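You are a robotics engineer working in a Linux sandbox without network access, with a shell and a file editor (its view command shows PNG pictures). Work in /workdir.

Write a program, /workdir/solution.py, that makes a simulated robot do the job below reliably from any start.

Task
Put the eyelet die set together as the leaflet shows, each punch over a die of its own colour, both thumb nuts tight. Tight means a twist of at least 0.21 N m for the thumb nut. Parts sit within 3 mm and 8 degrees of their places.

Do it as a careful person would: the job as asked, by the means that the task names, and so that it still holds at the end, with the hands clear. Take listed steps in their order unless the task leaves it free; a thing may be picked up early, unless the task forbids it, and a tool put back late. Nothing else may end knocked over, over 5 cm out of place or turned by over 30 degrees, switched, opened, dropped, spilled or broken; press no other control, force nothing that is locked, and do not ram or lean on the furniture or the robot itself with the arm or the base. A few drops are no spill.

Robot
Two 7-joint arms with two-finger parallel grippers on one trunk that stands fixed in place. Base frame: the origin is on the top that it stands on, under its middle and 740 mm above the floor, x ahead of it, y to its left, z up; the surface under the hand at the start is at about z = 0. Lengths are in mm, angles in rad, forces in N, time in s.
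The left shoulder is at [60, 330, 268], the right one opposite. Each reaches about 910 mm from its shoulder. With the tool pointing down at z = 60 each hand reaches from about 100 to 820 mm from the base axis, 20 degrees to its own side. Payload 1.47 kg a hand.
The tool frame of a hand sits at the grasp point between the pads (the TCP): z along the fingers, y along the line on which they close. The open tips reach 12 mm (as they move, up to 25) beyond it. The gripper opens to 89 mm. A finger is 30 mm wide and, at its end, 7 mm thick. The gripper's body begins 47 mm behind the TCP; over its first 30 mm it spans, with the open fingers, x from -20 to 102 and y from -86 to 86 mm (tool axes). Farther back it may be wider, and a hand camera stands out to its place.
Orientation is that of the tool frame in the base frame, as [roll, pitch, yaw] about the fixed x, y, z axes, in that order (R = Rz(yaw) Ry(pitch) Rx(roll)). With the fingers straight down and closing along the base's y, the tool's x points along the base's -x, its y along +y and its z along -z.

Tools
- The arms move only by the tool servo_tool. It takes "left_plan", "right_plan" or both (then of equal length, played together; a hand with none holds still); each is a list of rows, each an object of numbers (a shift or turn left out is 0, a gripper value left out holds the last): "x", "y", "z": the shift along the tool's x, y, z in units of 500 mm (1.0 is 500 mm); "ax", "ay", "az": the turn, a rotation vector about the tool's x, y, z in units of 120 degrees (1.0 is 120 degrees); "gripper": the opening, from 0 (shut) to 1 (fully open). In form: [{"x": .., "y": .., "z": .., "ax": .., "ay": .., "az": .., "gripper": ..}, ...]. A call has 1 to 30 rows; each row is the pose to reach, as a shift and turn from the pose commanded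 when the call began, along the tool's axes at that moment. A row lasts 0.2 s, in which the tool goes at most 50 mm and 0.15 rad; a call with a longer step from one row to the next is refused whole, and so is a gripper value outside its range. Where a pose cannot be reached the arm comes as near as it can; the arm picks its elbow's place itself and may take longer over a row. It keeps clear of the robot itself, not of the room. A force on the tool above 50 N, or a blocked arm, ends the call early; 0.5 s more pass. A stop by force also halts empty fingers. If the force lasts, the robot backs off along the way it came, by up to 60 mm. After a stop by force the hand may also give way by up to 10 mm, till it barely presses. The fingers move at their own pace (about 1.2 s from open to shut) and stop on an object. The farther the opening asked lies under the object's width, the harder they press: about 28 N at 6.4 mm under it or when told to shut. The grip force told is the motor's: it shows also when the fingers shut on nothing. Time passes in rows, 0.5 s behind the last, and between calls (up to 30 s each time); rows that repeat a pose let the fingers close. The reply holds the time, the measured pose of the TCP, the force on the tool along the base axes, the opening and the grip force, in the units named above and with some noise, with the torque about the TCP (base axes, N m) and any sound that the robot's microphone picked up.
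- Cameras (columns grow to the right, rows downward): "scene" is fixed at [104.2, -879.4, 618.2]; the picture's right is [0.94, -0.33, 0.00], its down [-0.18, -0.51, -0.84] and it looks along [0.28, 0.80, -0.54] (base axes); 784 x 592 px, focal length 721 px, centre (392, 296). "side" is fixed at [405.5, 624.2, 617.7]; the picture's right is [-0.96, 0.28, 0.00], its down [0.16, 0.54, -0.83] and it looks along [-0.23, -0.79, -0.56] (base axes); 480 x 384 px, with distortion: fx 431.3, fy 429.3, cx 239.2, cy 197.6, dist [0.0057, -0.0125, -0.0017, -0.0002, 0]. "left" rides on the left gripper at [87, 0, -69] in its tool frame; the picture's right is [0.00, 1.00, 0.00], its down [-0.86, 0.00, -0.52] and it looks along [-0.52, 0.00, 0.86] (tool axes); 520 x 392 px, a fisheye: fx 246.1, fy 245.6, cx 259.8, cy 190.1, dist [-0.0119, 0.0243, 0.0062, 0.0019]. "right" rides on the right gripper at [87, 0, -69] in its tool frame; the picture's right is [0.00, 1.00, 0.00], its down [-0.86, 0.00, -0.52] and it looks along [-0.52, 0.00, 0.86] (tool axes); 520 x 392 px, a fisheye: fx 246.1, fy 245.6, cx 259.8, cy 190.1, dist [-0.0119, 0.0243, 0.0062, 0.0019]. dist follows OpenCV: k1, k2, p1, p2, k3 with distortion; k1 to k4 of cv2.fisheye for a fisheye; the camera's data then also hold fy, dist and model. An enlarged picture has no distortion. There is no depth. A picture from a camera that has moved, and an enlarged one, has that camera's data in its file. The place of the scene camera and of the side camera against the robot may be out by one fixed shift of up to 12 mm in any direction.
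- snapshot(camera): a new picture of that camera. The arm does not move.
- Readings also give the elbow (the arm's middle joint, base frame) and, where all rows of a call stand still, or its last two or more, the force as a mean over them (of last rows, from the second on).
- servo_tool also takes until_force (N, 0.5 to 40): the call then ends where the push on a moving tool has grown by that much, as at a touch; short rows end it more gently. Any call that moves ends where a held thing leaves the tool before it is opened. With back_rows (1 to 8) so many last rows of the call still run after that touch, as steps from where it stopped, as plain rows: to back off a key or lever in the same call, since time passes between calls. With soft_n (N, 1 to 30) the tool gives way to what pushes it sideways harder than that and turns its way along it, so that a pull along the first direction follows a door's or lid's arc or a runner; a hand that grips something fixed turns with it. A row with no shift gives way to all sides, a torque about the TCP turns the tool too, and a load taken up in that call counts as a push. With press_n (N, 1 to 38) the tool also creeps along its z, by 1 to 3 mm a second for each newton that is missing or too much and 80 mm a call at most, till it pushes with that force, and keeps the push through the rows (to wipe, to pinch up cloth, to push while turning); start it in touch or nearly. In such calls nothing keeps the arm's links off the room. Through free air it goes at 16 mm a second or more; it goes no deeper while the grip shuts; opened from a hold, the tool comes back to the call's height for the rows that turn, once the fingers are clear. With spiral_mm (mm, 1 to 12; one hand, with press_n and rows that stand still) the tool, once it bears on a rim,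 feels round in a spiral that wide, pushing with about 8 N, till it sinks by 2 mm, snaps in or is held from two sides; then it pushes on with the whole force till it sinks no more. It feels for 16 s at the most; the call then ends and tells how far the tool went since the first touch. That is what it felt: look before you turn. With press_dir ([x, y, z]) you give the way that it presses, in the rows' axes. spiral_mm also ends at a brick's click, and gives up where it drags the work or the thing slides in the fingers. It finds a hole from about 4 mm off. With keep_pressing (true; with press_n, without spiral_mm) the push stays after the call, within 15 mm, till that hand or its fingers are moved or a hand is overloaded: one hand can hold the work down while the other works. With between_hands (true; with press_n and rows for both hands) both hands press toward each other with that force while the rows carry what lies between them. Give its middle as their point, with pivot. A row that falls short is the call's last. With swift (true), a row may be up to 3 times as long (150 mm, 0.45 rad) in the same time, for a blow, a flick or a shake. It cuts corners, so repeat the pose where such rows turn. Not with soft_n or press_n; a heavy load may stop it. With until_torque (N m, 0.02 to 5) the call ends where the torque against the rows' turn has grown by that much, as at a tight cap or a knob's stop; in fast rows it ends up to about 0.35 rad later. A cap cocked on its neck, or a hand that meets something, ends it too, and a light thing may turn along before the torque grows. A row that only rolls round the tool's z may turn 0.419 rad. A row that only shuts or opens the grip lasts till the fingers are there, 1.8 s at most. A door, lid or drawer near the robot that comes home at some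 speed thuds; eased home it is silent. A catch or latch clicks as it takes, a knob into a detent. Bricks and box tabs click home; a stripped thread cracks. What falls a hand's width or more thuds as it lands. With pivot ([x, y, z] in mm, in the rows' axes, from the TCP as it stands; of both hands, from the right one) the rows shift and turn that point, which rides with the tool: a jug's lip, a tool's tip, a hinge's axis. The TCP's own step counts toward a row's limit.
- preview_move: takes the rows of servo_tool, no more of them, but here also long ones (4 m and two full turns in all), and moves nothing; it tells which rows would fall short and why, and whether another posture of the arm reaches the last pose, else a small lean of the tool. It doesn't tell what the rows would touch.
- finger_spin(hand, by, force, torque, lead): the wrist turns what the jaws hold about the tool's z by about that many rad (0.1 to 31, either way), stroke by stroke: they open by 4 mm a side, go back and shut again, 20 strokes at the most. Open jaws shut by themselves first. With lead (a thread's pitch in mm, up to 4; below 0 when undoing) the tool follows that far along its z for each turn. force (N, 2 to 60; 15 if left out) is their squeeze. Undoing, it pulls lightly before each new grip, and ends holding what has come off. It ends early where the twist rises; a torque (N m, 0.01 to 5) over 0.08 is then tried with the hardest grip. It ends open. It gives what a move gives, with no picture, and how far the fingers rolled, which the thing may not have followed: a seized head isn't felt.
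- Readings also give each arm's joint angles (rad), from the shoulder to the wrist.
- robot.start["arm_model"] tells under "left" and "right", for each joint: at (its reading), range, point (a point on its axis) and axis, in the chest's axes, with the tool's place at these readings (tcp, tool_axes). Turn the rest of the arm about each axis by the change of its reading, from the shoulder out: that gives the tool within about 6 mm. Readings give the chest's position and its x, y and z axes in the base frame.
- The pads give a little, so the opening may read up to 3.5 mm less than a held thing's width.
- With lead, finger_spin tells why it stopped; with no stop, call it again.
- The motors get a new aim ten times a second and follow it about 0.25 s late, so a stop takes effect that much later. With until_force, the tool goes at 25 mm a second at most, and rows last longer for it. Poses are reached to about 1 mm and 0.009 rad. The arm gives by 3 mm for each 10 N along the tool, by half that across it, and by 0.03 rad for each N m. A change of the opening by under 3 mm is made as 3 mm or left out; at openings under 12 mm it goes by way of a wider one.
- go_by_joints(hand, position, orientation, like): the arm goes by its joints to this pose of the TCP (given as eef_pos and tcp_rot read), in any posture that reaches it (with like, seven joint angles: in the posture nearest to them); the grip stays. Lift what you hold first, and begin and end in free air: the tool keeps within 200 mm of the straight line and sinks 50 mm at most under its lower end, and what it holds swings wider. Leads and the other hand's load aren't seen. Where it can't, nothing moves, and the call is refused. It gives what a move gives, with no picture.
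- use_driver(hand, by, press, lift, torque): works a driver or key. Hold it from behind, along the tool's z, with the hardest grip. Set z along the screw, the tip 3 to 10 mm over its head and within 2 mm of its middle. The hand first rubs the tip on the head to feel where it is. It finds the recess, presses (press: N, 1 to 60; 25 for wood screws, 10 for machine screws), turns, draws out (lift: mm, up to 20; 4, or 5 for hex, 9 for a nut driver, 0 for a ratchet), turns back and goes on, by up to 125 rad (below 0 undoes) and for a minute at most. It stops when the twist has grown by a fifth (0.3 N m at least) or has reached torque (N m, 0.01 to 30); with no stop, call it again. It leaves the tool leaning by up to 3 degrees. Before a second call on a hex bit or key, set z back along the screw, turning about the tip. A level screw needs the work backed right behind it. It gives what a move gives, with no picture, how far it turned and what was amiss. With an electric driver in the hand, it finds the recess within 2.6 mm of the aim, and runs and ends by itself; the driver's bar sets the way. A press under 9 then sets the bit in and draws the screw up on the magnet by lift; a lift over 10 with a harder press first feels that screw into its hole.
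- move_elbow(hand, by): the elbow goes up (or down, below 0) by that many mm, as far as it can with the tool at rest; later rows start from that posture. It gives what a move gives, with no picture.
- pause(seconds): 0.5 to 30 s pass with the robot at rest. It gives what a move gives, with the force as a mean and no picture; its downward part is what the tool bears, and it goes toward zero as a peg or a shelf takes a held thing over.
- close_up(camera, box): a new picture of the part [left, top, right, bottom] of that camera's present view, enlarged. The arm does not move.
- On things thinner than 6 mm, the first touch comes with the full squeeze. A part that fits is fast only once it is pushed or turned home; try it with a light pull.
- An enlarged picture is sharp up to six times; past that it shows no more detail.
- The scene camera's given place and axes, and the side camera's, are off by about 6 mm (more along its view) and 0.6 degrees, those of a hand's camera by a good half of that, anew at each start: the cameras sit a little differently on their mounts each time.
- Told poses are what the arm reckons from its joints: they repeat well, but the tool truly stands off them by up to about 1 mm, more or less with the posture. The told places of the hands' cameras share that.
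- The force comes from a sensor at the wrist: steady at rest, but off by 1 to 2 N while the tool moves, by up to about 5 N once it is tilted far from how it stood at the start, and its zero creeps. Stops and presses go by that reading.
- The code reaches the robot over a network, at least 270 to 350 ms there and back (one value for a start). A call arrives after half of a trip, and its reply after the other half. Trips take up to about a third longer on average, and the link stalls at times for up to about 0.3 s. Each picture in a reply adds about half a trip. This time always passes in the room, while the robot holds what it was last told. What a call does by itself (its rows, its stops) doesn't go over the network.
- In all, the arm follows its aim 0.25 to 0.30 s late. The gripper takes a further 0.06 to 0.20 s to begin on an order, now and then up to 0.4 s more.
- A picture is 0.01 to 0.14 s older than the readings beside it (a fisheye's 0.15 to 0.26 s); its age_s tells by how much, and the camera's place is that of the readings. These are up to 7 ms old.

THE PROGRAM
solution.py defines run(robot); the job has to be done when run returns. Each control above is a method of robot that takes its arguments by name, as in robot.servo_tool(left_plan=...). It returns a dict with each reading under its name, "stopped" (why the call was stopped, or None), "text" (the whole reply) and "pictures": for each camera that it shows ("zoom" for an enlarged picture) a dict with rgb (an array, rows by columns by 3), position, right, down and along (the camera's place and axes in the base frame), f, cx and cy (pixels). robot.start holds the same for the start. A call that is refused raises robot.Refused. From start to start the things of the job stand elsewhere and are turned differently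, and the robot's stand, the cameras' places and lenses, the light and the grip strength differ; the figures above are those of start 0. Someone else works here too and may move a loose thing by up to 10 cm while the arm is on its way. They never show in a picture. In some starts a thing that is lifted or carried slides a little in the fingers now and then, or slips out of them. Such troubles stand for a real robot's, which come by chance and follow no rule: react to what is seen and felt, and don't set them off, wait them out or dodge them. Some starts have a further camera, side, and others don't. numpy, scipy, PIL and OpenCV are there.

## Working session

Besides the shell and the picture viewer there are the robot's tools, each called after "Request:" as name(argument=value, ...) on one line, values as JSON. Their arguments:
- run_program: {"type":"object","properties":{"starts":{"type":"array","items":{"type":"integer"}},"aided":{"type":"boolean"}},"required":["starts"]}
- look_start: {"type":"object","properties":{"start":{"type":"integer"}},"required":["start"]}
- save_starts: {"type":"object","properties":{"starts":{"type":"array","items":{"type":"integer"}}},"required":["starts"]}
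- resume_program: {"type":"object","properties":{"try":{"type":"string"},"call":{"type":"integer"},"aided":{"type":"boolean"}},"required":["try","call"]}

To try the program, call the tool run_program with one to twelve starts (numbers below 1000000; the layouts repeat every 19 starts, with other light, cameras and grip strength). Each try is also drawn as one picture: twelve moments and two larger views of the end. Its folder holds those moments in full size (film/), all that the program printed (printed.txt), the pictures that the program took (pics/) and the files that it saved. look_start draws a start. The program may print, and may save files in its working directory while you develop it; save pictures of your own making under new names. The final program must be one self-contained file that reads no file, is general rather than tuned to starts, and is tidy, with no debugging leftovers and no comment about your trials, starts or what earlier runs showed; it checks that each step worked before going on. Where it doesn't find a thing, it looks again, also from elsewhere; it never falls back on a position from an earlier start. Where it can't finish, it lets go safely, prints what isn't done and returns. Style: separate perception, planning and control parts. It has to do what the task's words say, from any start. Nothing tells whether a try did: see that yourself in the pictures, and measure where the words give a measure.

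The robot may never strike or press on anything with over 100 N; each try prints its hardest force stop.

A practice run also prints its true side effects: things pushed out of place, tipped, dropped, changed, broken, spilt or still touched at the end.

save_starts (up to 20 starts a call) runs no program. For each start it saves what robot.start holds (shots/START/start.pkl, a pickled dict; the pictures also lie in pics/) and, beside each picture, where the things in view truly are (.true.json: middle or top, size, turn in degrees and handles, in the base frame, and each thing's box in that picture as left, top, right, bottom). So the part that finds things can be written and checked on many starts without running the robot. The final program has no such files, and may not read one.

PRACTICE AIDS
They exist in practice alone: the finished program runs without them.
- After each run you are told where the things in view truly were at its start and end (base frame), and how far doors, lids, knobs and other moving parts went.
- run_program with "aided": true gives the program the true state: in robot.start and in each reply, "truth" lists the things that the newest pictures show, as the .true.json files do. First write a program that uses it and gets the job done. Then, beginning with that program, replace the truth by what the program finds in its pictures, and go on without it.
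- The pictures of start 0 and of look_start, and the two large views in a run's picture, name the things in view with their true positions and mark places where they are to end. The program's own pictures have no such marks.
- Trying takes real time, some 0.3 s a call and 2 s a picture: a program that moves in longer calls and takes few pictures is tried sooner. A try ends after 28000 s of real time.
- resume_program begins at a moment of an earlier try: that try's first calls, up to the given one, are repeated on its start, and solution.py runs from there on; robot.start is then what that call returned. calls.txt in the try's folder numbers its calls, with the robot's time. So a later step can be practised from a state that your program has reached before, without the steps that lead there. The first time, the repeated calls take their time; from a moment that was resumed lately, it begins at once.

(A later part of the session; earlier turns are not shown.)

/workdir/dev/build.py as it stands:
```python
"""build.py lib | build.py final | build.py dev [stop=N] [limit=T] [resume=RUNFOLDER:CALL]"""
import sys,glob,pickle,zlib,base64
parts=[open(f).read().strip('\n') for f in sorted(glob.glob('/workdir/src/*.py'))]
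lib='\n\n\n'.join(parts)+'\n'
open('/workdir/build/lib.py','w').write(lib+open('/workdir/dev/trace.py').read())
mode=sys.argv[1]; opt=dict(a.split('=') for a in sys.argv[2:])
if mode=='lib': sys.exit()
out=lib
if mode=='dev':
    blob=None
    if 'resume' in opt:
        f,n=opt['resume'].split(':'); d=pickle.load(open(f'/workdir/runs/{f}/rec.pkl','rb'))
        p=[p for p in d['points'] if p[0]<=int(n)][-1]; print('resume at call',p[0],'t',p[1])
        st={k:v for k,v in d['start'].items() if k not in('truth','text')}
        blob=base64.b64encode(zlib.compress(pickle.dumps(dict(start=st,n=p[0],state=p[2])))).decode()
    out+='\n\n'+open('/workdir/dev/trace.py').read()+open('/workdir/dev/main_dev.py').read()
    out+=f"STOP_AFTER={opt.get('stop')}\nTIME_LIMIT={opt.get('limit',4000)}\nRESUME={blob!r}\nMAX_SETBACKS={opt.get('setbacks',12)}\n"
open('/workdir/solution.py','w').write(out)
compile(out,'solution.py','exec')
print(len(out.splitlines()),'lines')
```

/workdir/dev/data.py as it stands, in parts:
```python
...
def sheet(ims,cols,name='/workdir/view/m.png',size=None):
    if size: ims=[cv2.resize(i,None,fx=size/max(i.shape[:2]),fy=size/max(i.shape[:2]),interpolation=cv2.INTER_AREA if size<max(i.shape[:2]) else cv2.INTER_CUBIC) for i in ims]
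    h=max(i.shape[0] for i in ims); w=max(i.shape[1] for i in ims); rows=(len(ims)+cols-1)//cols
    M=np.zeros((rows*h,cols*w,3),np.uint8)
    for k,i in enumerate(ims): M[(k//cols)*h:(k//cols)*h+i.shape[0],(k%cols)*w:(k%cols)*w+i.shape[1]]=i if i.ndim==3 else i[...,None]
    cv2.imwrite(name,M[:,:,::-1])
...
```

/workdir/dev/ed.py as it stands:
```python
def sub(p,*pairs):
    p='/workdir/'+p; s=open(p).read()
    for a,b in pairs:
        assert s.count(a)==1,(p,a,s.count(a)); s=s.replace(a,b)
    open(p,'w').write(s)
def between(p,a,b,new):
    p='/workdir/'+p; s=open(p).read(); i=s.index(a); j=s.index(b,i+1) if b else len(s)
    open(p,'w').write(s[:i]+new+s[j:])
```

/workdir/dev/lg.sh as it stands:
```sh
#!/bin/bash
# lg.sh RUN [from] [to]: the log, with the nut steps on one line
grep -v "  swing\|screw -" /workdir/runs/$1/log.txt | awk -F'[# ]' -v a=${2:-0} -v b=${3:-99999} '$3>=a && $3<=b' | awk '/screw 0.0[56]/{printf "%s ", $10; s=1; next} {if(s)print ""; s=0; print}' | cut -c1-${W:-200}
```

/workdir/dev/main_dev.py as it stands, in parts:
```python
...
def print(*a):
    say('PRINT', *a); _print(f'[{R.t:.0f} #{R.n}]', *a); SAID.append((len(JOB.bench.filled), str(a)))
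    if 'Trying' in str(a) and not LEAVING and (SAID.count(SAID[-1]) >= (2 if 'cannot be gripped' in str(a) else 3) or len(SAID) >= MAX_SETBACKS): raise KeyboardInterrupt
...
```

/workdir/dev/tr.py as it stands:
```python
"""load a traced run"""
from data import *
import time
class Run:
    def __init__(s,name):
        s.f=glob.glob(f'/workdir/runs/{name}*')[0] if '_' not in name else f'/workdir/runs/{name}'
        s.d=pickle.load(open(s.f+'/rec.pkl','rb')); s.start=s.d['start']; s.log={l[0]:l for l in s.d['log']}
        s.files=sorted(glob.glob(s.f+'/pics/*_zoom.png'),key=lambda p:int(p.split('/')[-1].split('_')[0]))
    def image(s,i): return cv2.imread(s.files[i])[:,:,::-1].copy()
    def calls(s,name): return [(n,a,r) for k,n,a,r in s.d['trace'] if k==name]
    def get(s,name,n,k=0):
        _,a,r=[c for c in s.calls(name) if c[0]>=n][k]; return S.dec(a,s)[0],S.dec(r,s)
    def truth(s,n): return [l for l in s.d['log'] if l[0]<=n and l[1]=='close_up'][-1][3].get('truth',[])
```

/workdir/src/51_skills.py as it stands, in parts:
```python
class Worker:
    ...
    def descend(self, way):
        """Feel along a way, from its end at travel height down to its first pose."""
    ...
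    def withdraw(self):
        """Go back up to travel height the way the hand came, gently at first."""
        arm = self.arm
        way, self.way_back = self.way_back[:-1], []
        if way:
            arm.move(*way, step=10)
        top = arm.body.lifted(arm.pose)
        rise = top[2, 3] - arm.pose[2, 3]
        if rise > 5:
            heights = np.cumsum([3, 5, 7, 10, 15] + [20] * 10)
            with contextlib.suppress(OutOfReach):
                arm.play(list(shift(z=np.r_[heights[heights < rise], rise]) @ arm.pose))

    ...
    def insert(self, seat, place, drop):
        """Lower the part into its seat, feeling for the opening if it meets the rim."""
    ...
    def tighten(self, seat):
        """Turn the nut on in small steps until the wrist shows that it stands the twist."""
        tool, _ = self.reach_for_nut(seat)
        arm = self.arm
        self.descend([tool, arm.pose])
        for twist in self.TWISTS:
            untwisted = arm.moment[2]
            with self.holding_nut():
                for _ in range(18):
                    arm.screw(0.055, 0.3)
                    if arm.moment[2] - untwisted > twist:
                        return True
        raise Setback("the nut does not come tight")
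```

View /workdir/runs/031_start17/film.png

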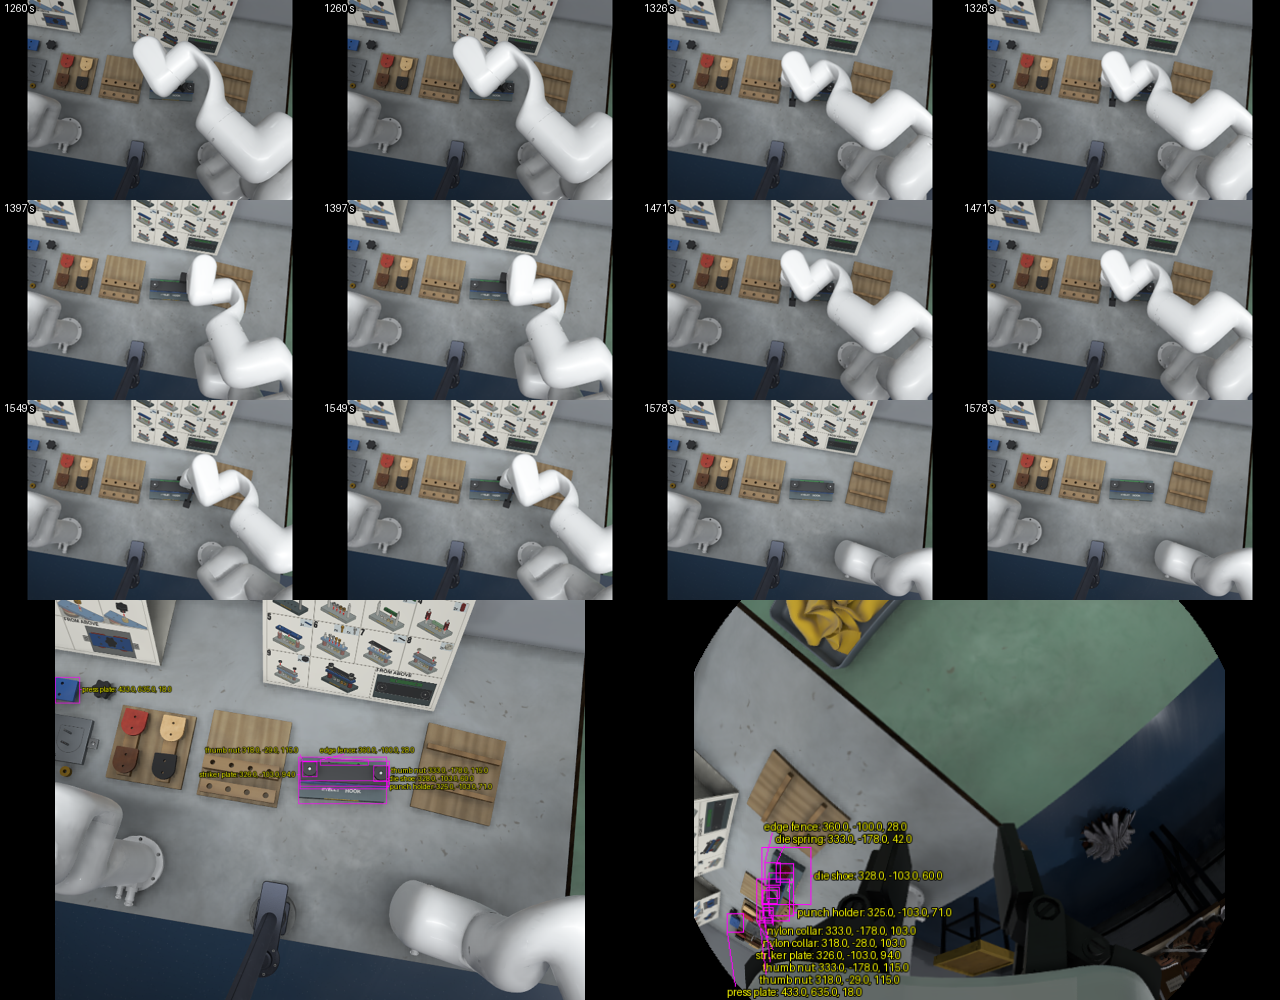

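```bash
cd /workdir; python3 - <<'EOF'
import sys; sys.path.insert(0,'/workdir/dev')
from ed import *
sub('src/51_skills.py',('''        arm = self.arm
        self.descend([tool, arm.pose])
        for twist in self.TWISTS:''','''        arm, proofs = self.arm, 0
        self.descend([tool, arm.pose])
        for twist in self.TWISTS:'''),
('''                    if arm.moment[2] - untwisted > twist:
                        return True
''','''                    proofs += arm.moment[2] - untwisted > twist
                    if proofs == 3:
                        return True
'''),("until the wrist shows that it stands the twist.","until the wrist has shown thrice that it is tight."))
EOF
python3 dev/build.py dev; cp -r src build/src_032
```

```text
2644 lines
```

Request:
run_program(starts=[4,18,0,2], aided=true)

```text
start 4: the program ran to its end; ended at 822 s after 311 calls; force stops 0; side effects: none; picture: runs/032_start4/film.png
truly, at the start (base frame, mm): die shoe middle [321.0, -100.0, 60.0], turned -90.0 degrees; eyelet die middle [500.0, 9.0, 13.0], turned -159.0 degrees; eyelet punch middle [192.0, 255.0, 7.0], turned 28.0 degrees; eyelet die middle [189.0, 86.0, 13.0], turned -23.0 degrees; eyelet punch middle [257.0, 23.0, 12.0], turned 21.0 degrees; hook die middle [231.0, -90.0, 11.0], turned 38.0 degrees; hook punch middle [419.0, 55.0, 31.0], turned 118.0 degrees; hook die middle [450.0, -13.0, 11.0], turned 29.0 degrees; hook punch middle [67.0, 71.0, 22.0], turned -141.0 degrees; die spring middle [447.0, -61.0, 22.0], turned -125.0 degrees; nylon collar middle [167.0, -161.0, 5.0], turned 18.0 degrees; die spring middle [138.0, 53.0, 22.0], turned 97.0 degrees; nylon collar middle [509.0, 234.0, 5.0], turned 122.0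 degrees; punch holder middle [268.0, -301.0, 28.0], turned 171.0 degrees; striker plate middle [256.0, -374.0, 25.0], turned 171.0 degrees; edge fence middle [246.0, -436.0, 29.0], turned 171.0 degrees
truly, at the end (base frame, mm): die shoe middle [321.0, -100.0, 60.0], turned -90.0 degrees; eyelet die middle [318.0, -87.0, 23.0], turned -57.0 degrees; eyelet punch middle [192.0, 255.0, 7.0], turned 28.0 degrees; eyelet die middle [318.0, -61.0, 23.0], turned -24.0 degrees; eyelet punch middle [257.0, 23.0, 12.0], turned 21.0 degrees; hook die middle [232.0, -45.0, 11.0], turned -140.0 degrees; hook punch middle [419.0, 55.0, 31.0], turned 118.0 degrees; hook die middle [318.0, -113.0, 21.0], turned 85.0 degrees; hook punch middle [67.0, 71.0, 22.0], turned -141.0 degrees; die spring middle [447.0, -61.0, 22.0], turned -125.0 degrees; nylon collar middle [167.0, -161.0, 5.0], turned 18.0 degrees; die spring middle [138.0, 53.0, 22.0], turned 97.0 degrees; nylon collar middle [509.0, 234.0, 5.0], turned 122.0 degrees; punch holder middle [268.0, -301.0, 28.0], turned 171.0 degrees; striker plate middle [256.0, -374.0, 25.0], turned 171.0 degrees; edge fence middle [246.0, -436.0, 29.0], turned 171.0 degrees
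[255 #128] Trying again: stopped in row 10 (left hand): the held thing left the tool; the commanded pose is now the measured one
[406 #171] Trying again: stopped in row 7 (left hand): the held thing left the tool; the commanded pose is now the measured one
[629 #263] Trying again: held like this, the hook die cannot go to its seat
[682 #284] Trying again: stopped in row 1 (left hand): the held thing left the tool; the commanded pose is now the measured one
[747 #304] Trying again: the hook die cannot be gripped where it lies
[785 #310] Trying again: the hook die cannot be gripped where it lies
[785 #310] dev stop
filled 3 tight 0 t 821.7 calls 311 cpu 466 real 1157

start 18: the program ran to its end; ended at 2556 s after 1389 calls; force stops 1, the hardest at 52 N; side effects: none; picture: runs/032_start18/film.png
truly, at the start (base frame, mm): die shoe middle [272.0, -57.0, 60.0], turned -90.0 degrees; eyelet die middle [489.0, 207.0, 13.0], turned 76.0 degrees; eyelet punch middle [413.0, -63.0, 7.0], turned 160.0 degrees; eyelet die middle [347.0, 306.0, 13.0], turned -33.0 degrees; eyelet punch middle [121.0, 38.0, 7.0], turned -132.0 degrees; hook die middle [357.0, 117.0, 20.0], turned -34.0 degrees; hook punch middle [159.0, 270.0, 22.0], turned -142.0 degrees; hook die middle [462.0, 319.0, 11.0], turned 136.0 degrees; hook punch middle [427.0, -29.0, 22.0], turned 67.0 degrees; die spring middle [446.0, 41.0, 22.0], turned -75.0 degrees; nylon collar middle [171.0, 195.0, 10.0], turned 135.0 degrees; die spring middle [365.0, -81.0, 22.0], turned -79.0 degrees; nylon collar middle [145.0, -109.0, 5.0], turned 126.0 degrees; punch holder middle [305.0, -242.0, 28.0], turned -175.0 degrees; striker plate middle [311.0, -316.0, 25.0], turned -175.0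 degrees; edge fence middle [316.0, -378.0, 29.0], turned -175.0 degrees
truly, at the end (base frame, mm): die shoe middle [272.0, -56.0, 60.0], turned -91.0 degrees; eyelet die middle [270.0, -18.0, 23.0], turned -72.0 degrees; eyelet punch middle [270.0, -18.0, 68.0], turned -123.0 degrees; eyelet die middle [269.0, -43.0, 23.0], turned 69.0 degrees; eyelet punch middle [269.0, -43.0, 68.0], turned 119.0 degrees; hook die middle [269.0, -70.0, 21.0], turned -137.0 degrees; hook punch middle [269.0, -96.0, 68.0], turned -121.0 degrees; hook die middle [269.0, -96.0, 21.0], turned -61.0 degrees; hook punch middle [269.0, -70.0, 68.0], turned 3.0 degrees; die spring middle [269.0, -132.0, 42.0], turned -69.0 degrees; nylon collar middle [268.0, -131.0, 105.0], turned -143.0 degrees; die spring middle [271.0, 19.0, 42.0], turned -76.0 degrees; nylon collar middle [270.0, 18.0, 102.0], turned 151.0 degrees; punch holder middle [269.0, -57.0, 71.0], turned -90.0 degrees; striker plate middle [269.0, -57.0, 95.0], turned 89.0 degrees; edge fence middle [304.0, -57.0, 28.0], turned -91.0 degrees
[347 #141] Trying again: stopped in row 22 (left hand): the force on the tool passed its limit at 52 N (the readings are from after the stop); the commanded pose is now the measured one
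[583 #235] Trying again: the fingers did not get a good hold of the hook die
[2111 #1021] Trying again: the nut does not come tight
[2327 #1202] Trying again: the nut does not come tight
[2543 #1383] Trying again: the nut does not come tight
[2543 #1383] dev stop
filled 17 tight 1 t 2556.2 calls 1389 cpu 425 real 3650

start 0: the program ran to its end; ended at 1169 s after 533 calls; force stops 0; side effects: none; picture: runs/032_start0/film.png
truly, at the start (base frame, mm): die shoe middle [450.0, -140.0, 60.0], turned 98.0 degrees; eyelet die middle [334.0, -169.0, 13.0], turned 76.0 degrees; eyelet punch middle [460.0, 109.0, 7.0], turned -173.0 degrees; eyelet die middle [267.0, -112.0, 13.0], turned -117.0 degrees; eyelet punch middle [218.0, 187.0, 7.0], turned 11.0 degrees; hook die middle [300.0, -52.0, 11.0], turned 175.0 degrees; hook punch middle [159.0, -117.0, 22.0], turned 124.0 degrees; hook die middle [295.0, -235.0, 11.0], turned -29.0 degrees; hook punch middle [290.0, -11.0, 31.0], turned -87.0 degrees; die spring middle [420.0, 157.0, 31.0], turned 75.0 degrees; nylon collar middle [507.0, 84.0, 5.0], turned 79.0 degrees; die spring middle [329.0, -106.0, 22.0], turned 6.0 degrees; nylon collar middle [166.0, 116.0, 5.0], turned -137.0 degrees; punch holder middle [351.0, -315.0, 28.0], turned -168.0 degrees; striker plate middle [366.0, -388.0, 25.0], turned -168.0 degrees; edge fence middle [378.0, -449.0, 29.0], turned -168.0 degrees
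truly, at the end (base frame, mm): die shoe middle [450.0, -140.0, 60.0], turned 98.0 degrees; eyelet die middle [454.0, -153.0, 23.0], turned -155.0 degrees; eyelet punch middle [458.0, -179.0, 68.0], turned 128.0 degrees; eyelet die middle [458.0, -178.0, 23.0], turned -7.0 degrees; eyelet punch middle [455.0, -153.0, 68.0], turned 103.0 degrees; hook die middle [447.0, -101.0, 21.0], turned 110.0 degrees; hook punch middle [447.0, -102.0, 68.0], turned 164.0 degrees; hook die middle [451.0, -127.0, 21.0], turned 144.0 degrees; hook punch middle [451.0, -128.0, 68.0], turned 66.0 degrees; die spring middle [442.0, -66.0, 42.0], turned 59.0 degrees; nylon collar middle [507.0, 84.0, 5.0], turned 79.0 degrees; die spring middle [464.0, -215.0, 42.0], turned -19.0 degrees; nylon collar middle [166.0, 116.0, 5.0], turned -137.0 degrees; punch holder middle [453.0, -141.0, 71.0], turned 98.0 degrees; striker plate middle [246.0, -81.0, 4.0], turned 0.0 degrees; edge fence middle [418.0, -145.0, 28.0], turned -82.0 degrees
[1085 #501] Trying again: the die set is not where it was
[1141 #523] Trying again: the striker plate cannot be gripped where it lies
[1156 #529] Trying again: the striker plate cannot be gripped where it lies
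[1156 #529] dev stop
filled 12 tight 0 t 1168.7 calls 533 cpu 270 real 1228

start 2: the program ran to its end; ended at 1985 s after 890 calls; force stops 0; side effects: none; picture: runs/032_start2/film.png
truly, at the start (base frame, mm): die shoe middle [138.0, -165.0, 60.0], turned -27.0 degrees; eyelet die middle [114.0, 164.0, 13.0], turned 136.0 degrees; eyelet punch middle [170.0, 199.0, 7.0], turned -78.0 degrees; eyelet die middle [474.0, 80.0, 13.0], turned -44.0 degrees; eyelet punch middle [160.0, -28.0, 7.0], turned 78.0 degrees; hook die middle [378.0, -261.0, 11.0], turned -56.0 degrees; hook punch middle [381.0, 53.0, 31.0], turned -61.0 degrees; hook die middle [315.0, 22.0, 20.0], turned -64.0 degrees; hook punch middle [116.0, 77.0, 22.0], turned 72.0 degrees; die spring middle [71.0, 53.0, 22.0], turned -178.0 degrees; nylon collar middle [396.0, 108.0, 14.0], turned 160.0 degrees; die spring middle [291.0, 216.0, 22.0], turned 179.0 degrees; nylon collar middle [446.0, 167.0, 5.0], turned -73.0 degrees; punch holder middle [309.0, -349.0, 28.0], turned -166.0 degrees; striker plate middle [328.0, -420.0, 25.0], turned -166.0 degrees; edge fence middle [343.0, -481.0, 29.0], turned -166.0 degrees
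truly, at the end (base frame, mm): die shoe middle [137.0, -166.0, 60.0], turned -28.0 degrees; eyelet die middle [124.0, -162.0, 23.0], turned -146.0 degrees; eyelet punch middle [125.0, -163.0, 68.0], turned -66.0 degrees; eyelet die middle [102.0, -150.0, 23.0], turned -87.0 degrees; eyelet punch middle [102.0, -151.0, 68.0], turned -31.0 degrees; hook die middle [148.0, -174.0, 21.0], turned 110.0 degrees; hook punch middle [149.0, -175.0, 68.0], turned 135.0 degrees; hook die middle [171.0, -186.0, 21.0], turned -9.0 degrees; hook punch middle [171.0, -187.0, 68.0], turned 61.0 degrees; die spring middle [70.0, -133.0, 42.0], turned -162.0 degrees; nylon collar middle [70.0, -132.0, 103.0], turned -155.0 degrees; die spring middle [203.0, -203.0, 42.0], turned -11.0 degrees; nylon collar middle [203.0, -203.0, 103.0], turned -105.0 degrees; punch holder middle [137.0, -169.0, 71.0], turned -28.0 degrees; striker plate middle [137.0, -169.0, 94.0], turned 152.0 degrees; edge fence middle [153.0, -137.0, 28.0], turned -28.0 degrees
[616 #252] Trying again: the die set is not where it was
[763 #313] Trying again: the fingers did not get a good hold of the spring
filled 17 tight 2 t 1984.9 calls 890 cpu 415 real 2443
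```

```bash
cd /workdir; dev/lg.sh 032_start18 690 | grep -v "fit_\|screw 4\|plan_move" | cut -c1-330; echo; dev/lg.sh 032_start18 120 160
```

```text
[1621 #700 p253]   insert drop -2 at[-0.36 -0.29  0.7 ] F[-1.2  1.8  4.7] 
[1642 #709 p255] RUN DOWN -75
[1661 #716 p256]    stop: stopped in row 5 (left hand): the force on the tool changed by as much as was asked; the c [270.8  16.8 155.6] F [0.3, 0.1, 1.6] M [0.0, 0.05, 0.04] gap 13.2 []
[1664 #718 p256]   feel_nut 8.29 
[1770 #762 p256]    stop: stopped in row 8 (left hand): the force on the tool changed by as much as was asked; the c [270.9  17.  148.3] F [0.4, 0.2, 1.7] M [0.0, 0.07, 0.02] gap 13.2 []
[1773 #764 p256]   feel_nut 0.99 
[1773 #764 p256] RUN DOWN 75
[1783 #770 p257]    stop: stopped in row 6 (left hand): the force on the tool changed by as much as was asked; the c [ 269.8 -131.7  155.3] F [0.1, 0.4, 2.7] M [0.04, 0.02, 0.03] gap 13.2 []
[1786 #772 p257]   feel_nut 6.98 
[1828 #790 p257]    stop: stopped in row 3 (left hand): the torque grew by the amount asked; the commanded pose is n [ 269.8 -132.9  136.3] F [2.1, -0.5, 1.1] M [0.05, 0.07, -0.04] gap 28.8 []
[1833 #794 p257] RUN DOWN -75
[1843 #800 p258]    stop: stopped in row 8 (left hand): the force on the tool changed by as much as was asked; the c [270.6  18.4 148. ] F [-0.3, 0.3, 2.0] M [0.02, 0.04, 0.03] gap 13.2 []
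[1846 #802 p258]   feel_nut -0.00 
[1851 #805 p258]    stop: stopped in row 2 (left hand): the torque grew by the amount asked; the commanded pose is n [270.4  18.3 135.6] F [-0.3, -0.4, 1.2] M [0.01, 0.0, -0.02] gap 29.6 []
[1851 #805 p258]   screw 3.77 True j7 2.20 Mz -0.02 gap29.6 
[1856 #809 p258] TIGHTEN -75
0.24 0.21 0.18 0.15 0.12 0.09 0.02 0.16 0.36 0.33 0.28 0.22 0.2 0.17 0.14 0.11 0.07 0.01 0.33 
[1897 #841 p259] TIGHTEN 75
0.1 0.09 0.05 0.15 0.1 0.1 0.12 0.09 0.11 0.12 0.1 0.1 0.1 0.1 0.1 0.09 0.09 0.09 0.09 0.17 0.11 0.1 0.1 0.17 0.11 0.14 0.12 0.13 0.18 0.13 0.12 0.12 0.18 0.12 0.15 0.11 0.17 0.11 0.14 0.1 0.12 0.11 0
[2111 #1021 p260] PRINT Trying again: the nut does not come tight
[2113 #1022 p260] TIGHTEN 75
0.13 0.1 0.11 0.08 0.06 0.1 0.18 0.17 0.21 0.16 0.15 0.2 0.27 0.17 0.19 0.19 0.19 0.17 0.14 0.12 0.12 0.15 0.08 0.07 0.08 0.14 0.16 0.18 0.15 0.18 0.18 0.14 0.15 0.13 0.14 0.1 0.08 0.02 0.12 0.14 0.18
[2327 #1202 p261] PRINT Trying again: the nut does not come tight
[2329 #1203 p261] TIGHTEN 75
0.17 0.14 0.21 0.15 0.14 0.1 0.1 0.03 0.11 0.18 0.2 0.17 0.18 0.2 0.18 0.1 0.17 0.05 0.04 0.13 0.18 0.21 0.28 0.21 0.18 0.14 0.14 0.11 0.12 0.09 0.04 0.1 0.19 0.19 0.18 0.2 0.14 0.14 0.11 0.1 0.08 0.0
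[2543 #1383 p262] PRINT Trying again: the nut does not come tight
[2543 #1383 p262] PRINT dev stop

[233 #120 p45]   fit_die_set die shoe[272.8 -57.5  60. ] tilt0.0 m0.87 t0.91 e883 | d[ 0.82 -0.46  0.01] tilt0 dyaw0.01 moved[-0.09 -0.06 -0.24] 
[233 #120 p45]   fit_at_seat eyelet die[270.6 -18.6  21.7] tilt0.5 m0.80 t0.60 e93 | d[ 0.59 -0.62 -1.28] tilt0 at[ 0.09  0.32 -1.04] 
[233 #120 p45] FILL eyelet die -13
[233 #120 p45]   plan_move right NONE 
[233 #120 p45]   plan_move left NONE 
[233 #120 p45]   plan_move right NONE (8s)
[233 #120 p45]   plan_move left NONE (8s)
[233 #120 p45]   plan_move right NONE (20s)
[233 #120 p45]   plan_move left c25 lean105 held[ 4.95  0.   17.55] w20.0 g10 p7 way2 gap+14 REST[ 374. -173.   10.] tilt90 (3s)
[277 #126 p48]   inspect eyelet die[348.  306.3  13. ] tilt162.5 m0.74 t0.59 e160 | d[ 1.05  0.34 -0.  ] tilt164 (2s)
[277 #126 p48]   plan_move left NONE 
[277 #126 p48]   plan_move left NONE (8s)
[277 #126 p48]   plan_move left c25 lean105 held[ 4.95  0.   17.55] w20.0 g10 p6 way2 gap+14 REST[ 374. -173.   10.] tilt90 (3s)
[305 #132 p50]   fit_in_hand eyelet die[347.9 306.5  12.5] tilt163.7 m0.74 t0.57 e49 | d[-0.08  0.46 -0.47] tilt164 moved[-0.23 -0.1  -0.41] rot1.4 
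[309 #134 p51]   fit_in_hand eyelet die[348.3 306.4 145.1] tilt164.1 m0.74 t0.60 e51 | d[ 0.29  0.39 -0.91] tilt164 moved[-0.1  -0.02  0.1 ] rot0.4 
[330 #140 p51] FILL eyelet die -13
[330 #140 p51]   plan_move right NONE 
[330 #140 p51]   plan_move left NONE 
[330 #140 p51]   plan_move right c23 lean40 held[ 3.28  0.   35.25] w20.0 g8 p6 way2 gap+14 REST[ 374. -160.    0.] tilt0 (2s)
[330 #140 p51]   plan_move left NONE (9s)
[347 #141 p51]    stop: stopped in row 22 (left hand): the force on the tool passed its limit at 52 N (the reading [601.7 291.7 304.8] F [-0.3, 2.0, 1.0] M [-0.21, -0.05, 0.02] gap 26.8 []
[347 #141 p51] PRINT Trying again: stopped in row 22 (left hand): the force on the tool passed its limit at 52 N (the readings are from after the stop); the commanded pose is now the measured one
[347 #141 p51] FILL eyelet die -13
[347 #141 p51]   plan_move right NONE 
[347 #141 p51]   plan_move left NONE 
[347 #141 p51]   plan_move right c23 lean40 held[ 3.28  0.   35.25] w20.0 g8 p6 way2 gap+14 REST[ 374. -160.    0.] tilt0 (2s)
[347 #141 p51]   plan_move left NONE (9s)
[377 #152 p54]   inspect eyelet die[ 372.3 -160.    10. ] tilt90.0 m0.55 t0.60 e89 | d[-0.7  -1.03 -0.  ] tilt90 (4s)
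[377 #152 p54]   plan_move right NONE 
[377 #152 p54]   plan_move right c23 lean40 held[ 3.28  0.   35.25] w20.0 g8 p6 way2 gap+14 REST[ 374. -160.    0.] tilt0 (2s)
[403 #159 p56]   fit_in_hand eyelet die[ 373.2 -159.5   10.3] tilt92.0 m0.56 t0.60 e29 | d[ 0.24 -0.5   0.33] tilt90 moved[ 0.08 -0.06  0.23] rot1.8 
```

```bash
cd /workdir; dev/lg.sh 032_start18 620 805 | grep -v "plan_move" | cut -c1-190; grep "screw 0.0" runs/032_start18/log.txt | awk '{printf "%s/%s ", $10, substr($11,4)} NR%18==1{print ""}' | head -12
```

```text
[1450 #621 p225]   inspect collar[171.4 194.1   9.9] tilt24.0 m0.85 t0.74 e283 | d[ 0.35 -0.89 -0.14] tilt27 (2s)
[1469 #627 p227]   fit_in_hand collar[169.8 194.7  10.4] tilt24.1 m0.82 t0.00 e6 | d[-1.16 -0.28  0.45] tilt27 moved[-0.64 -0.13  0.21] rot0.2 
[1477 #631 p228]   fit_in_hand collar[ 268.8 -133.3  144.9] tilt4.1 m0.85 t0.16 e20 | d[-0.17 -1.32 -0.13] tilt4 moved[ 0.44 -0.21  0.27] rot4.0 
[1477 #632 p229]   fit_die_set die shoe[272.2 -57.8  60.1] tilt0.2 m0.81 t0.22 e369 | d[ 0.16 -0.8   0.11] tilt0 dyaw0.41 moved[-0.14 -0.36 -0.14] 
[1482 #635 p230]   fit_in_hand collar[ 269.6 -133.4  133.1] tilt0.1 m0.87 t0.05 e16 | d[-0.37 -1.37  0.12] tilt1 moved[ 0.01 -0.03 -0.05] rot0.3 
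[1482 #636 p231]   fit_die_set die shoe[271.8 -57.8  60.2] tilt0.2 m0.78 t0.20 e416 | d[-0.24 -0.82  0.19] tilt0 dyaw0.43 moved[-0.45  0.01 -0.06] 
[1489 #638 p231]   insert drop 6.0 at[ 0.19 -0.21  5.66] F[0.  0.2 1.1] 
[1499 #644 p233]   fit_die_set die shoe[272.7 -57.4  60.6] tilt0.1 m0.75 t0.53 e725 | d[ 0.66 -0.41  0.6 ] tilt0 dyaw0.17 moved[0.7  0.27 0.35] (2s)
[1499 #644 p233]   fit_at_seat collar[ 270.5 -132.7  104.1] tilt0.7 m0.95 t0.93 e221 | d[ 0.52 -0.68  1.09] tilt0 at[0.35 0.06 0.56] 
[1499 #644 p233] FILL thumb nut -75
[1514 #650 p236]   inspect thumb nut[371.1  18.3   7.5] tilt0.0 m0.71 t0.99 e243 (3s)
[1530 #656 p238]   fit_in_hand thumb nut[370.5  18.2   7.9] tilt0.7 m0.61 t1.00 e66 moved[-0.42 -0.1   0.03] rot0.6 
[1539 #659 p239]   fit_in_hand thumb nut[270.3  17.2 138.8] tilt0.3 m0.58 t0.91 e56 moved[-0.06  0.02  0.05] rot0.1 
[1539 #660 p240]   fit_die_set die shoe[272.9 -57.   59.3] tilt0.2 m0.73 t0.48 e381 | d[ 0.86  0.03 -0.72] tilt0 dyaw0.22 moved[ 0.21  0.76 -0.97] 
[1544 #663 p241]   fit_in_hand thumb nut[269.4  17.5 135.6] tilt0.1 m0.60 t0.90 e58 moved[ 0.11 -0.08 -0.03] rot0.2 
[1544 #664 p242]   fit_die_set die shoe[273.1 -57.6  59. ] tilt0.2 m0.70 t0.44 e346 | d[ 1.08 -0.62 -1.02] tilt0 dyaw0.14 moved[ 0.22 -0.65 -1.27] 
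[1550 #666 p242]    stop: stopped in row 5 (left hand): the force on the tool changed by as much as was asked; the c [270.7  18.7 142.4] F [-0.1, 0.3, 1.1] M [0.09, 0.05, 0.04] gap 29.2 []
[1550 #666 p242]   insert drop -2 at[-0.93  0.11  1.72] F[-0.1  0.3  1.1] 
[1568 #674 p244]   fit_die_set die shoe[272.6 -57.3  60.3] tilt0.1 m0.79 t0.49 e897 | d[ 0.63 -0.3   0.34] tilt0 dyaw0.04 moved[-0.37  0.13  0.09] (2s)
[1568 #674 p244]   fit_at_seat thumb nut[270.   17.8 122.1] tilt1.8 m0.79 t0.99 e183 at[-0.07 -0.3   0.03] 
[1568 #674 p244] FILL thumb nut 75
[1581 #680 p247]   inspect thumb nut[435.1 239.3   7.5] tilt0.0 m0.72 t1.00 e249 (2s)
[1595 #686 p249]   fit_in_hand thumb nut[434.3 239.3   7.8] tilt0.8 m0.63 t1.00 e69 moved[-0.07 -0.14  0.12] rot0.9 
[1607 #690 p250]   fit_in_hand thumb nut[ 269.8 -132.   139.5] tilt0.4 m0.59 t1.00 e62 moved[-0.04 -0.02  0.09] rot0.2 
[1607 #691 p251]   fit_die_set die shoe[272.4 -57.8  65.6] tilt0.1 m0.76 t0.23 e394 | d[ 0.38 -0.79  1.12] tilt0 dyaw-0.20 moved[-0.4  -0.39  0.87] 
[1612 #694 p252]   fit_in_hand thumb nut[ 269.2 -132.8  136.8] tilt0.3 m0.57 t0.98 e59 moved[-0.16  0.01  0.09] rot0.1 
[1612 #695 p253]   fit_die_set die shoe[272.6 -57.5  65. ] tilt0.1 m0.75 t0.22 e387 | d[ 0.58 -0.46  0.54] tilt0 dyaw0.12 moved[0.21 0.33 0.29] 
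[1621 #700 p253]   insert drop -2 at[-0.36 -0.29  0.7 ] F[-1.2  1.8  4.7] 
[1642 #709 p255]   fit_die_set die shoe[272.4 -57.6  63.5] tilt0.1 m0.83 t0.26 e818 | d[ 0.36 -0.62 -0.98] tilt0 dyaw0.17 moved[-0.14 -0.15 -1.23] (2s)
[1642 #709 p255]   fit_at_seat thumb nut[ 270.  -132.5  120.9] tilt0.2 m0.78 t0.93 e166 at[-0.19 -0.06  0.2 ] 
[1642 #709 p255] RUN DOWN -75
[1655 #713 p256]   fit_die_set die shoe[273.4 -57.8  64. ] tilt0.1 m0.75 t0.24 e316 | d[ 1.37 -0.75 -0.5 ] tilt0 dyaw0.27 moved[ 1.01 -0.12 -0.75] 
[1661 #716 p256]    stop: stopped in row 5 (left hand): the force on the tool changed by as much as was asked; the c [270.8  16.8 155.6] F [0.3, 0.1, 1.6] M [0.0, 0.05, 0.04] gap 13.2 []
[1664 #718 p256]   feel_nut 8.29 
[1672 #721 p256]   screw 4.58 False j7 -2.25 Mz 0.07 gap29.2 
[1684 #726 p256]   screw 4.58 False j7 -2.26 Mz 0.05 gap29.6 
[1696 #731 p256]   screw 4.58 False j7 -2.26 Mz 0.07 gap29.6 
[1708 #736 p256]   screw 4.58 False j7 -2.28 Mz 0.06 gap28.8 
[1720 #741 p256]   screw 4.58 False j7 -2.28 Mz 0.04 gap29.2 
[1732 #746 p256]   screw 4.58 False j7 -2.30 Mz 0.05 gap29.2 
[1744 #751 p256]   screw 4.58 False j7 -2.31 Mz 0.05 gap29.6 
[1758 #756 p256]   screw 4.58 False j7 -2.32 Mz 0.1 gap28.8 
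[1770 #762 p256]    stop: stopped in row 8 (left hand): the force on the tool changed by as much as was asked; the c [270.9  17.  148.3] F [0.4, 0.2, 1.7] M [0.0, 0.07, 0.02] gap 13.2 []
[1773 #764 p256]   feel_nut 0.99 
[1773 #764 p256] RUN DOWN 75
[1776 #767 p257]   fit_die_set die shoe[272.1 -57.   65.2] tilt0.1 m0.69 t0.26 e304 | d[0.12 0.04 0.65] tilt0 dyaw-0.15 moved[-1.13  0.71  0.4 ] 
[1783 #770 p257]    stop: stopped in row 6 (left hand): the force on the tool changed by as much as was asked; the c [ 269.8 -131.7  155.3] F [0.1, 0.4, 2.7] M [0.04, 0.02, 0.03] gap 13.2 []
[1786 #772 p257]   feel_nut 6.98 
[1793 #775 p257]   screw 4.26 False j7 -1.50 Mz 0.05 gap28.8 
[1804 #780 p257]   screw 4.26 False j7 -1.50 Mz 0.07 gap28.8 
[1819 #785 p257]   screw 4.26 False j7 -1.49 Mz 0.07 gap28.8 
[1828 #790 p257]    stop: stopped in row 3 (left hand): the torque grew by the amount asked; the commanded pose is n [ 269.8 -132.9  136.3] F [2.1, -0.5, 1.1] M [0.05, 0.07, -0.04] gap 28.8 
[1828 #790 p257]   screw 4.26 True j7 2.34 Mz -0.04 gap28.8 
[1833 #794 p257] RUN DOWN -75
[1836 #797 p258]   fit_die_set die shoe[272.6 -56.9  65.1] tilt0.2 m0.74 t0.24 e306 | d[0.62 0.1  0.6 ] tilt0 dyaw-0.43 moved[ 0.48 -0.2   0.35] 
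[1843 #800 p258]    stop: stopped in row 8 (left hand): the force on the tool changed by as much as was asked; the c [270.6  18.4 148. ] F [-0.3, 0.3, 2.0] M [0.02, 0.04, 0.03] gap 13.2 []
[1846 #802 p258]   feel_nut -0.00 
[1851 #805 p258]    stop: stopped in row 2 (left hand): the torque grew by the amount asked; the commanded pose is n [270.4  18.3 135.6] F [-0.3, -0.4, 1.2] M [0.01, 0.0, -0.02] gap 29.6 []
[1851 #805 p258]   screw 3.77 True j7 2.20 Mz -0.02 gap29.6 
0.24/29.6 
0.21/30.0 0.18/30.0 0.15/30.0 0.12/30.0 0.09/29.6 0.02/29.2 0.16/28.8 0.36/29.2 0.33/29.2 0.28/29.6 0.22/29.6 0.2/30.0 0.17/30.0 0.14/30.0 0.11/29.6 0.07/29.6 0.01/29.2 0.33/29.2 
0.1/29.6 0.09/29.6 0.05/29.2 0.15/29.2 0.1/29.2 0.1/28.8 0.12/28.8 0.09/28.8 0.11/28.8 0.12/28.8 0.1/28.8 0.1/28.8 0.1/28.8 0.1/28.8 0.1/28.8 0.09/28.8 0.09/28.8 0.09/28.8 
0.09/29.2 0.17/29.2 0.11/29.2 0.1/29.2 0.1/29.2 0.17/29.2 0.11/29.2 0.14/29.2 0.12/29.2 0.13/29.2 0.18/29.2 0.13/29.2 0.12/29.2 0.12/29.2 0.18/29.2 0.12/29.2 0.15/29.2 0.11/29.2 
0.17/29.6 0.11/29.6 0.14/29.6 0.1/29.6 0.12/29.6 0.11/29.6 0.13/29.6 0.13/29.6 0.18/29.6 0.12/29.6 0.14/29.6 0.13/29.6 0.1/29.6 0.09/30.0 0.1/30.0 0.1/29.6 0.09/29.6 0.05/29.6 
0.13/28.8 0.14/28.8 0.12/28.8 0.13/28.8 0.13/28.8 0.1/28.8 0.13/28.8 0.15/28.8 0.12/28.8 0.11/29.2 0.14/29.2 0.1/29.2 0.14/29.2 0.13/29.2 0.14/29.2 0.15/29.2 0.11/29.2 0.11/29.2 
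0.13/29.6 0.13/29.6 0.13/29.6 0.13/30.0 0.1/30.0 0.09/30.0 0.09/29.6 0.08/29.6 0.01/29.2 0.14/28.8 0.13/28.8 0.13/28.8 0.19/29.2 0.15/29.2 0.13/29.2 0.12/29.2 0.16/29.2 0.17/29.2 
0.14/29.6 0.18/29.6 0.13/29.6 0.12/30.0 0.12/30.0 0.1/29.6 0.09/29.6 0.06/29.6 0.08/29.2 0.13/28.8 0.15/28.8 0.15/29.2 0.15/29.2 0.14/29.2 0.25/29.2 0.16/29.2 0.12/29.2 0.18/29.2 
0.15/29.6 0.13/29.6 0.13/30.0 0.12/30.0 0.12/30.0 0.07/29.6 0.08/29.6 0.02/29.2 0.11/29.2 0.15/28.8 0.16/29.2 0.17/29.2 0.15/29.2 0.17/29.2 0.16/29.2 0.17/29.2 0.18/29.2 0.18/29.2 
0.13/29.6 0.12/29.6 0.13/30.0 0.1/30.0 0.13/29.6 0.07/29.6 0.02/29.6 0.12/29.2 0.13/28.8 0.23/29.2 0.21/29.2 0.16/29.2 0.13/29.2 0.19/29.2 0.19/29.2 0.15/29.6 0.12/29.6 0.12/29.6 
0.13/30.0 0.1/30.0 0.11/29.6 0.08/29.6 0.06/29.6 0.1/29.2 0.18/28.8 0.17/29.2 0.21/29.2 0.16/29.2 0.15/29.2 0.2/29.2 0.27/29.2 0.17/29.2 0.19/29.2 0.19/29.2 0.19/29.2 0.17/29.2 
0.14/29.6 0.12/30.0 0.12/30.0 0.15/29.6 0.08/29.6 0.07/29.6 0.08/29.2 0.14/28.8 0.16/28.8 0.18/29.2 0.15/29.2 0.18/29.2 0.18/29.2 0.14/29.6 0.15/29.6 0.13/29.6 0.14/30.0 0.1/30.0 
```

```bash
cd /workdir/dev; cat > /tmp/n2.py <<'EOF'
import sys; sys.path.insert(0,'/workdir/dev')
from tr import *
R=Run('032_start18'); ims=[]
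for n,l in R.log.items():
    if l[1]=='close_up' and n>660: print(n,[(t['name'][:8],t['centre'],t.get('tilt')) for t in l[3]['truth'] if t['name'] in('nylon collar','striker plate') or 'nut' in t['name']])
for i in (253,254,255,256,257,258,259,261): ims.append(R.image(i))
sheet(ims,4,size=480)
EOF
python3 /tmp/n2.py
```

```text
663 [('nylon co', [270.0, -132.0, 103.0], 0), ('nylon co', [270.0, 18.0, 103.0], 0), ('striker ', [270.0, -57.0, 94.0], 0)]
664 [('nylon co', [270.0, -132.0, 103.0], 0), ('nylon co', [270.0, 18.0, 103.0], 0), ('striker ', [270.0, -57.0, 94.0], 0)]
672 [('nylon co', [270.0, -132.0, 103.0], 0), ('nylon co', [270.0, 18.0, 103.0], 0), ('striker ', [270.0, -57.0, 94.0], 0)]
674 [('nylon co', [270.0, -132.0, 103.0], 0), ('nylon co', [270.0, 18.0, 103.0], 0), ('striker ', [270.0, -57.0, 94.0], 0)]
676 [('nylon co', [270.0, -132.0, 103.0], 0), ('nylon co', [270.0, 18.0, 103.0], 0), ('striker ', [270.0, -57.0, 94.0], 0)]
678 [('nylon co', [270.0, -132.0, 103.0], 0), ('nylon co', [270.0, 18.0, 103.0], 0), ('striker ', [270.0, -57.0, 94.0], 0)]
680 [('nylon co', [270.0, -132.0, 103.0], 0), ('nylon co', [270.0, 18.0, 103.0], 0), ('striker ', [270.0, -57.0, 94.0], 0)]
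683 [('nylon co', [270.0, -132.0, 103.0], 0), ('nylon co', [270.0, 18.0, 103.0], 0), ('striker ', [270.0, -57.0, 94.0], 0)]
686 [('nylon co', [270.0, -132.0, 103.0], 0), ('nylon co', [270.0, 18.0, 103.0], 0), ('striker ', [270.0, -57.0, 94.0], 0)]
690 [('nylon co', [270.0, -132.0, 103.0], 0), ('nylon co', [270.0, 18.0, 103.0], 0), ('striker ', [270.0, -57.0, 94.0], 0)]
691 [('nylon co', [270.0, -132.0, 103.0], 0), ('nylon co', [270.0, 18.0, 103.0], 0), ('striker ', [270.0, -57.0, 94.0], 0)]
694 [('nylon co', [270.0, -132.0, 103.0], 0), ('nylon co', [270.0, 18.0, 103.0], 0), ('striker ', [270.0, -57.0, 94.0], 0)]
695 [('nylon co', [270.0, -132.0, 103.0], 0), ('nylon co', [270.0, 18.0, 103.0], 0), ('striker ', [270.0, -57.0, 94.0], 0)]
706 [('nylon co', [270.0, -132.0, 103.0], 0), ('nylon co', [270.0, 18.0, 103.0], 0), ('striker ', [270.0, -57.0, 94.0], 0)]
709 [('nylon co', [270.0, -132.0, 103.0], 0), ('nylon co', [270.0, 18.0, 103.0], 0), ('striker ', [270.0, -57.0, 94.0], 0)]
713 [('nylon co', [270.0, -132.0, 103.0], 0), ('nylon co', [270.0, 18.0, 103.0], 0), ('striker ', [270.0, -57.0, 94.0], 0)]
767 [('nylon co', [269.0, -132.0, 108.0], 2), ('nylon co', [270.0, 18.0, 102.0], 2), ('striker ', [270.0, -56.0, 96.0], 2)]
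797 [('nylon co', [269.0, -132.0, 107.0], 1), ('nylon co', [270.0, 18.0, 102.0], 2), ('striker ', [270.0, -57.0, 95.0], 2)]
812 [('nylon co', [269.0, -132.0, 107.0], 1), ('nylon co', [270.0, 18.0, 102.0], 2), ('striker ', [270.0, -57.0, 95.0], 2)]
844 [('nylon co', [269.0, -132.0, 107.0], 1), ('nylon co', [270.0, 18.0, 102.0], 2), ('striker ', [270.0, -57.0, 95.0], 2)]
1025 [('nylon co', [269.0, -131.0, 106.0], 1), ('nylon co', [270.0, 18.0, 102.0], 1), ('striker ', [269.0, -57.0, 95.0], 1)]
1206 [('nylon co', [268.0, -131.0, 105.0], 1), ('nylon co', [270.0, 18.0, 102.0], 1), ('striker ', [269.0, -57.0, 95.0], 1)]
```

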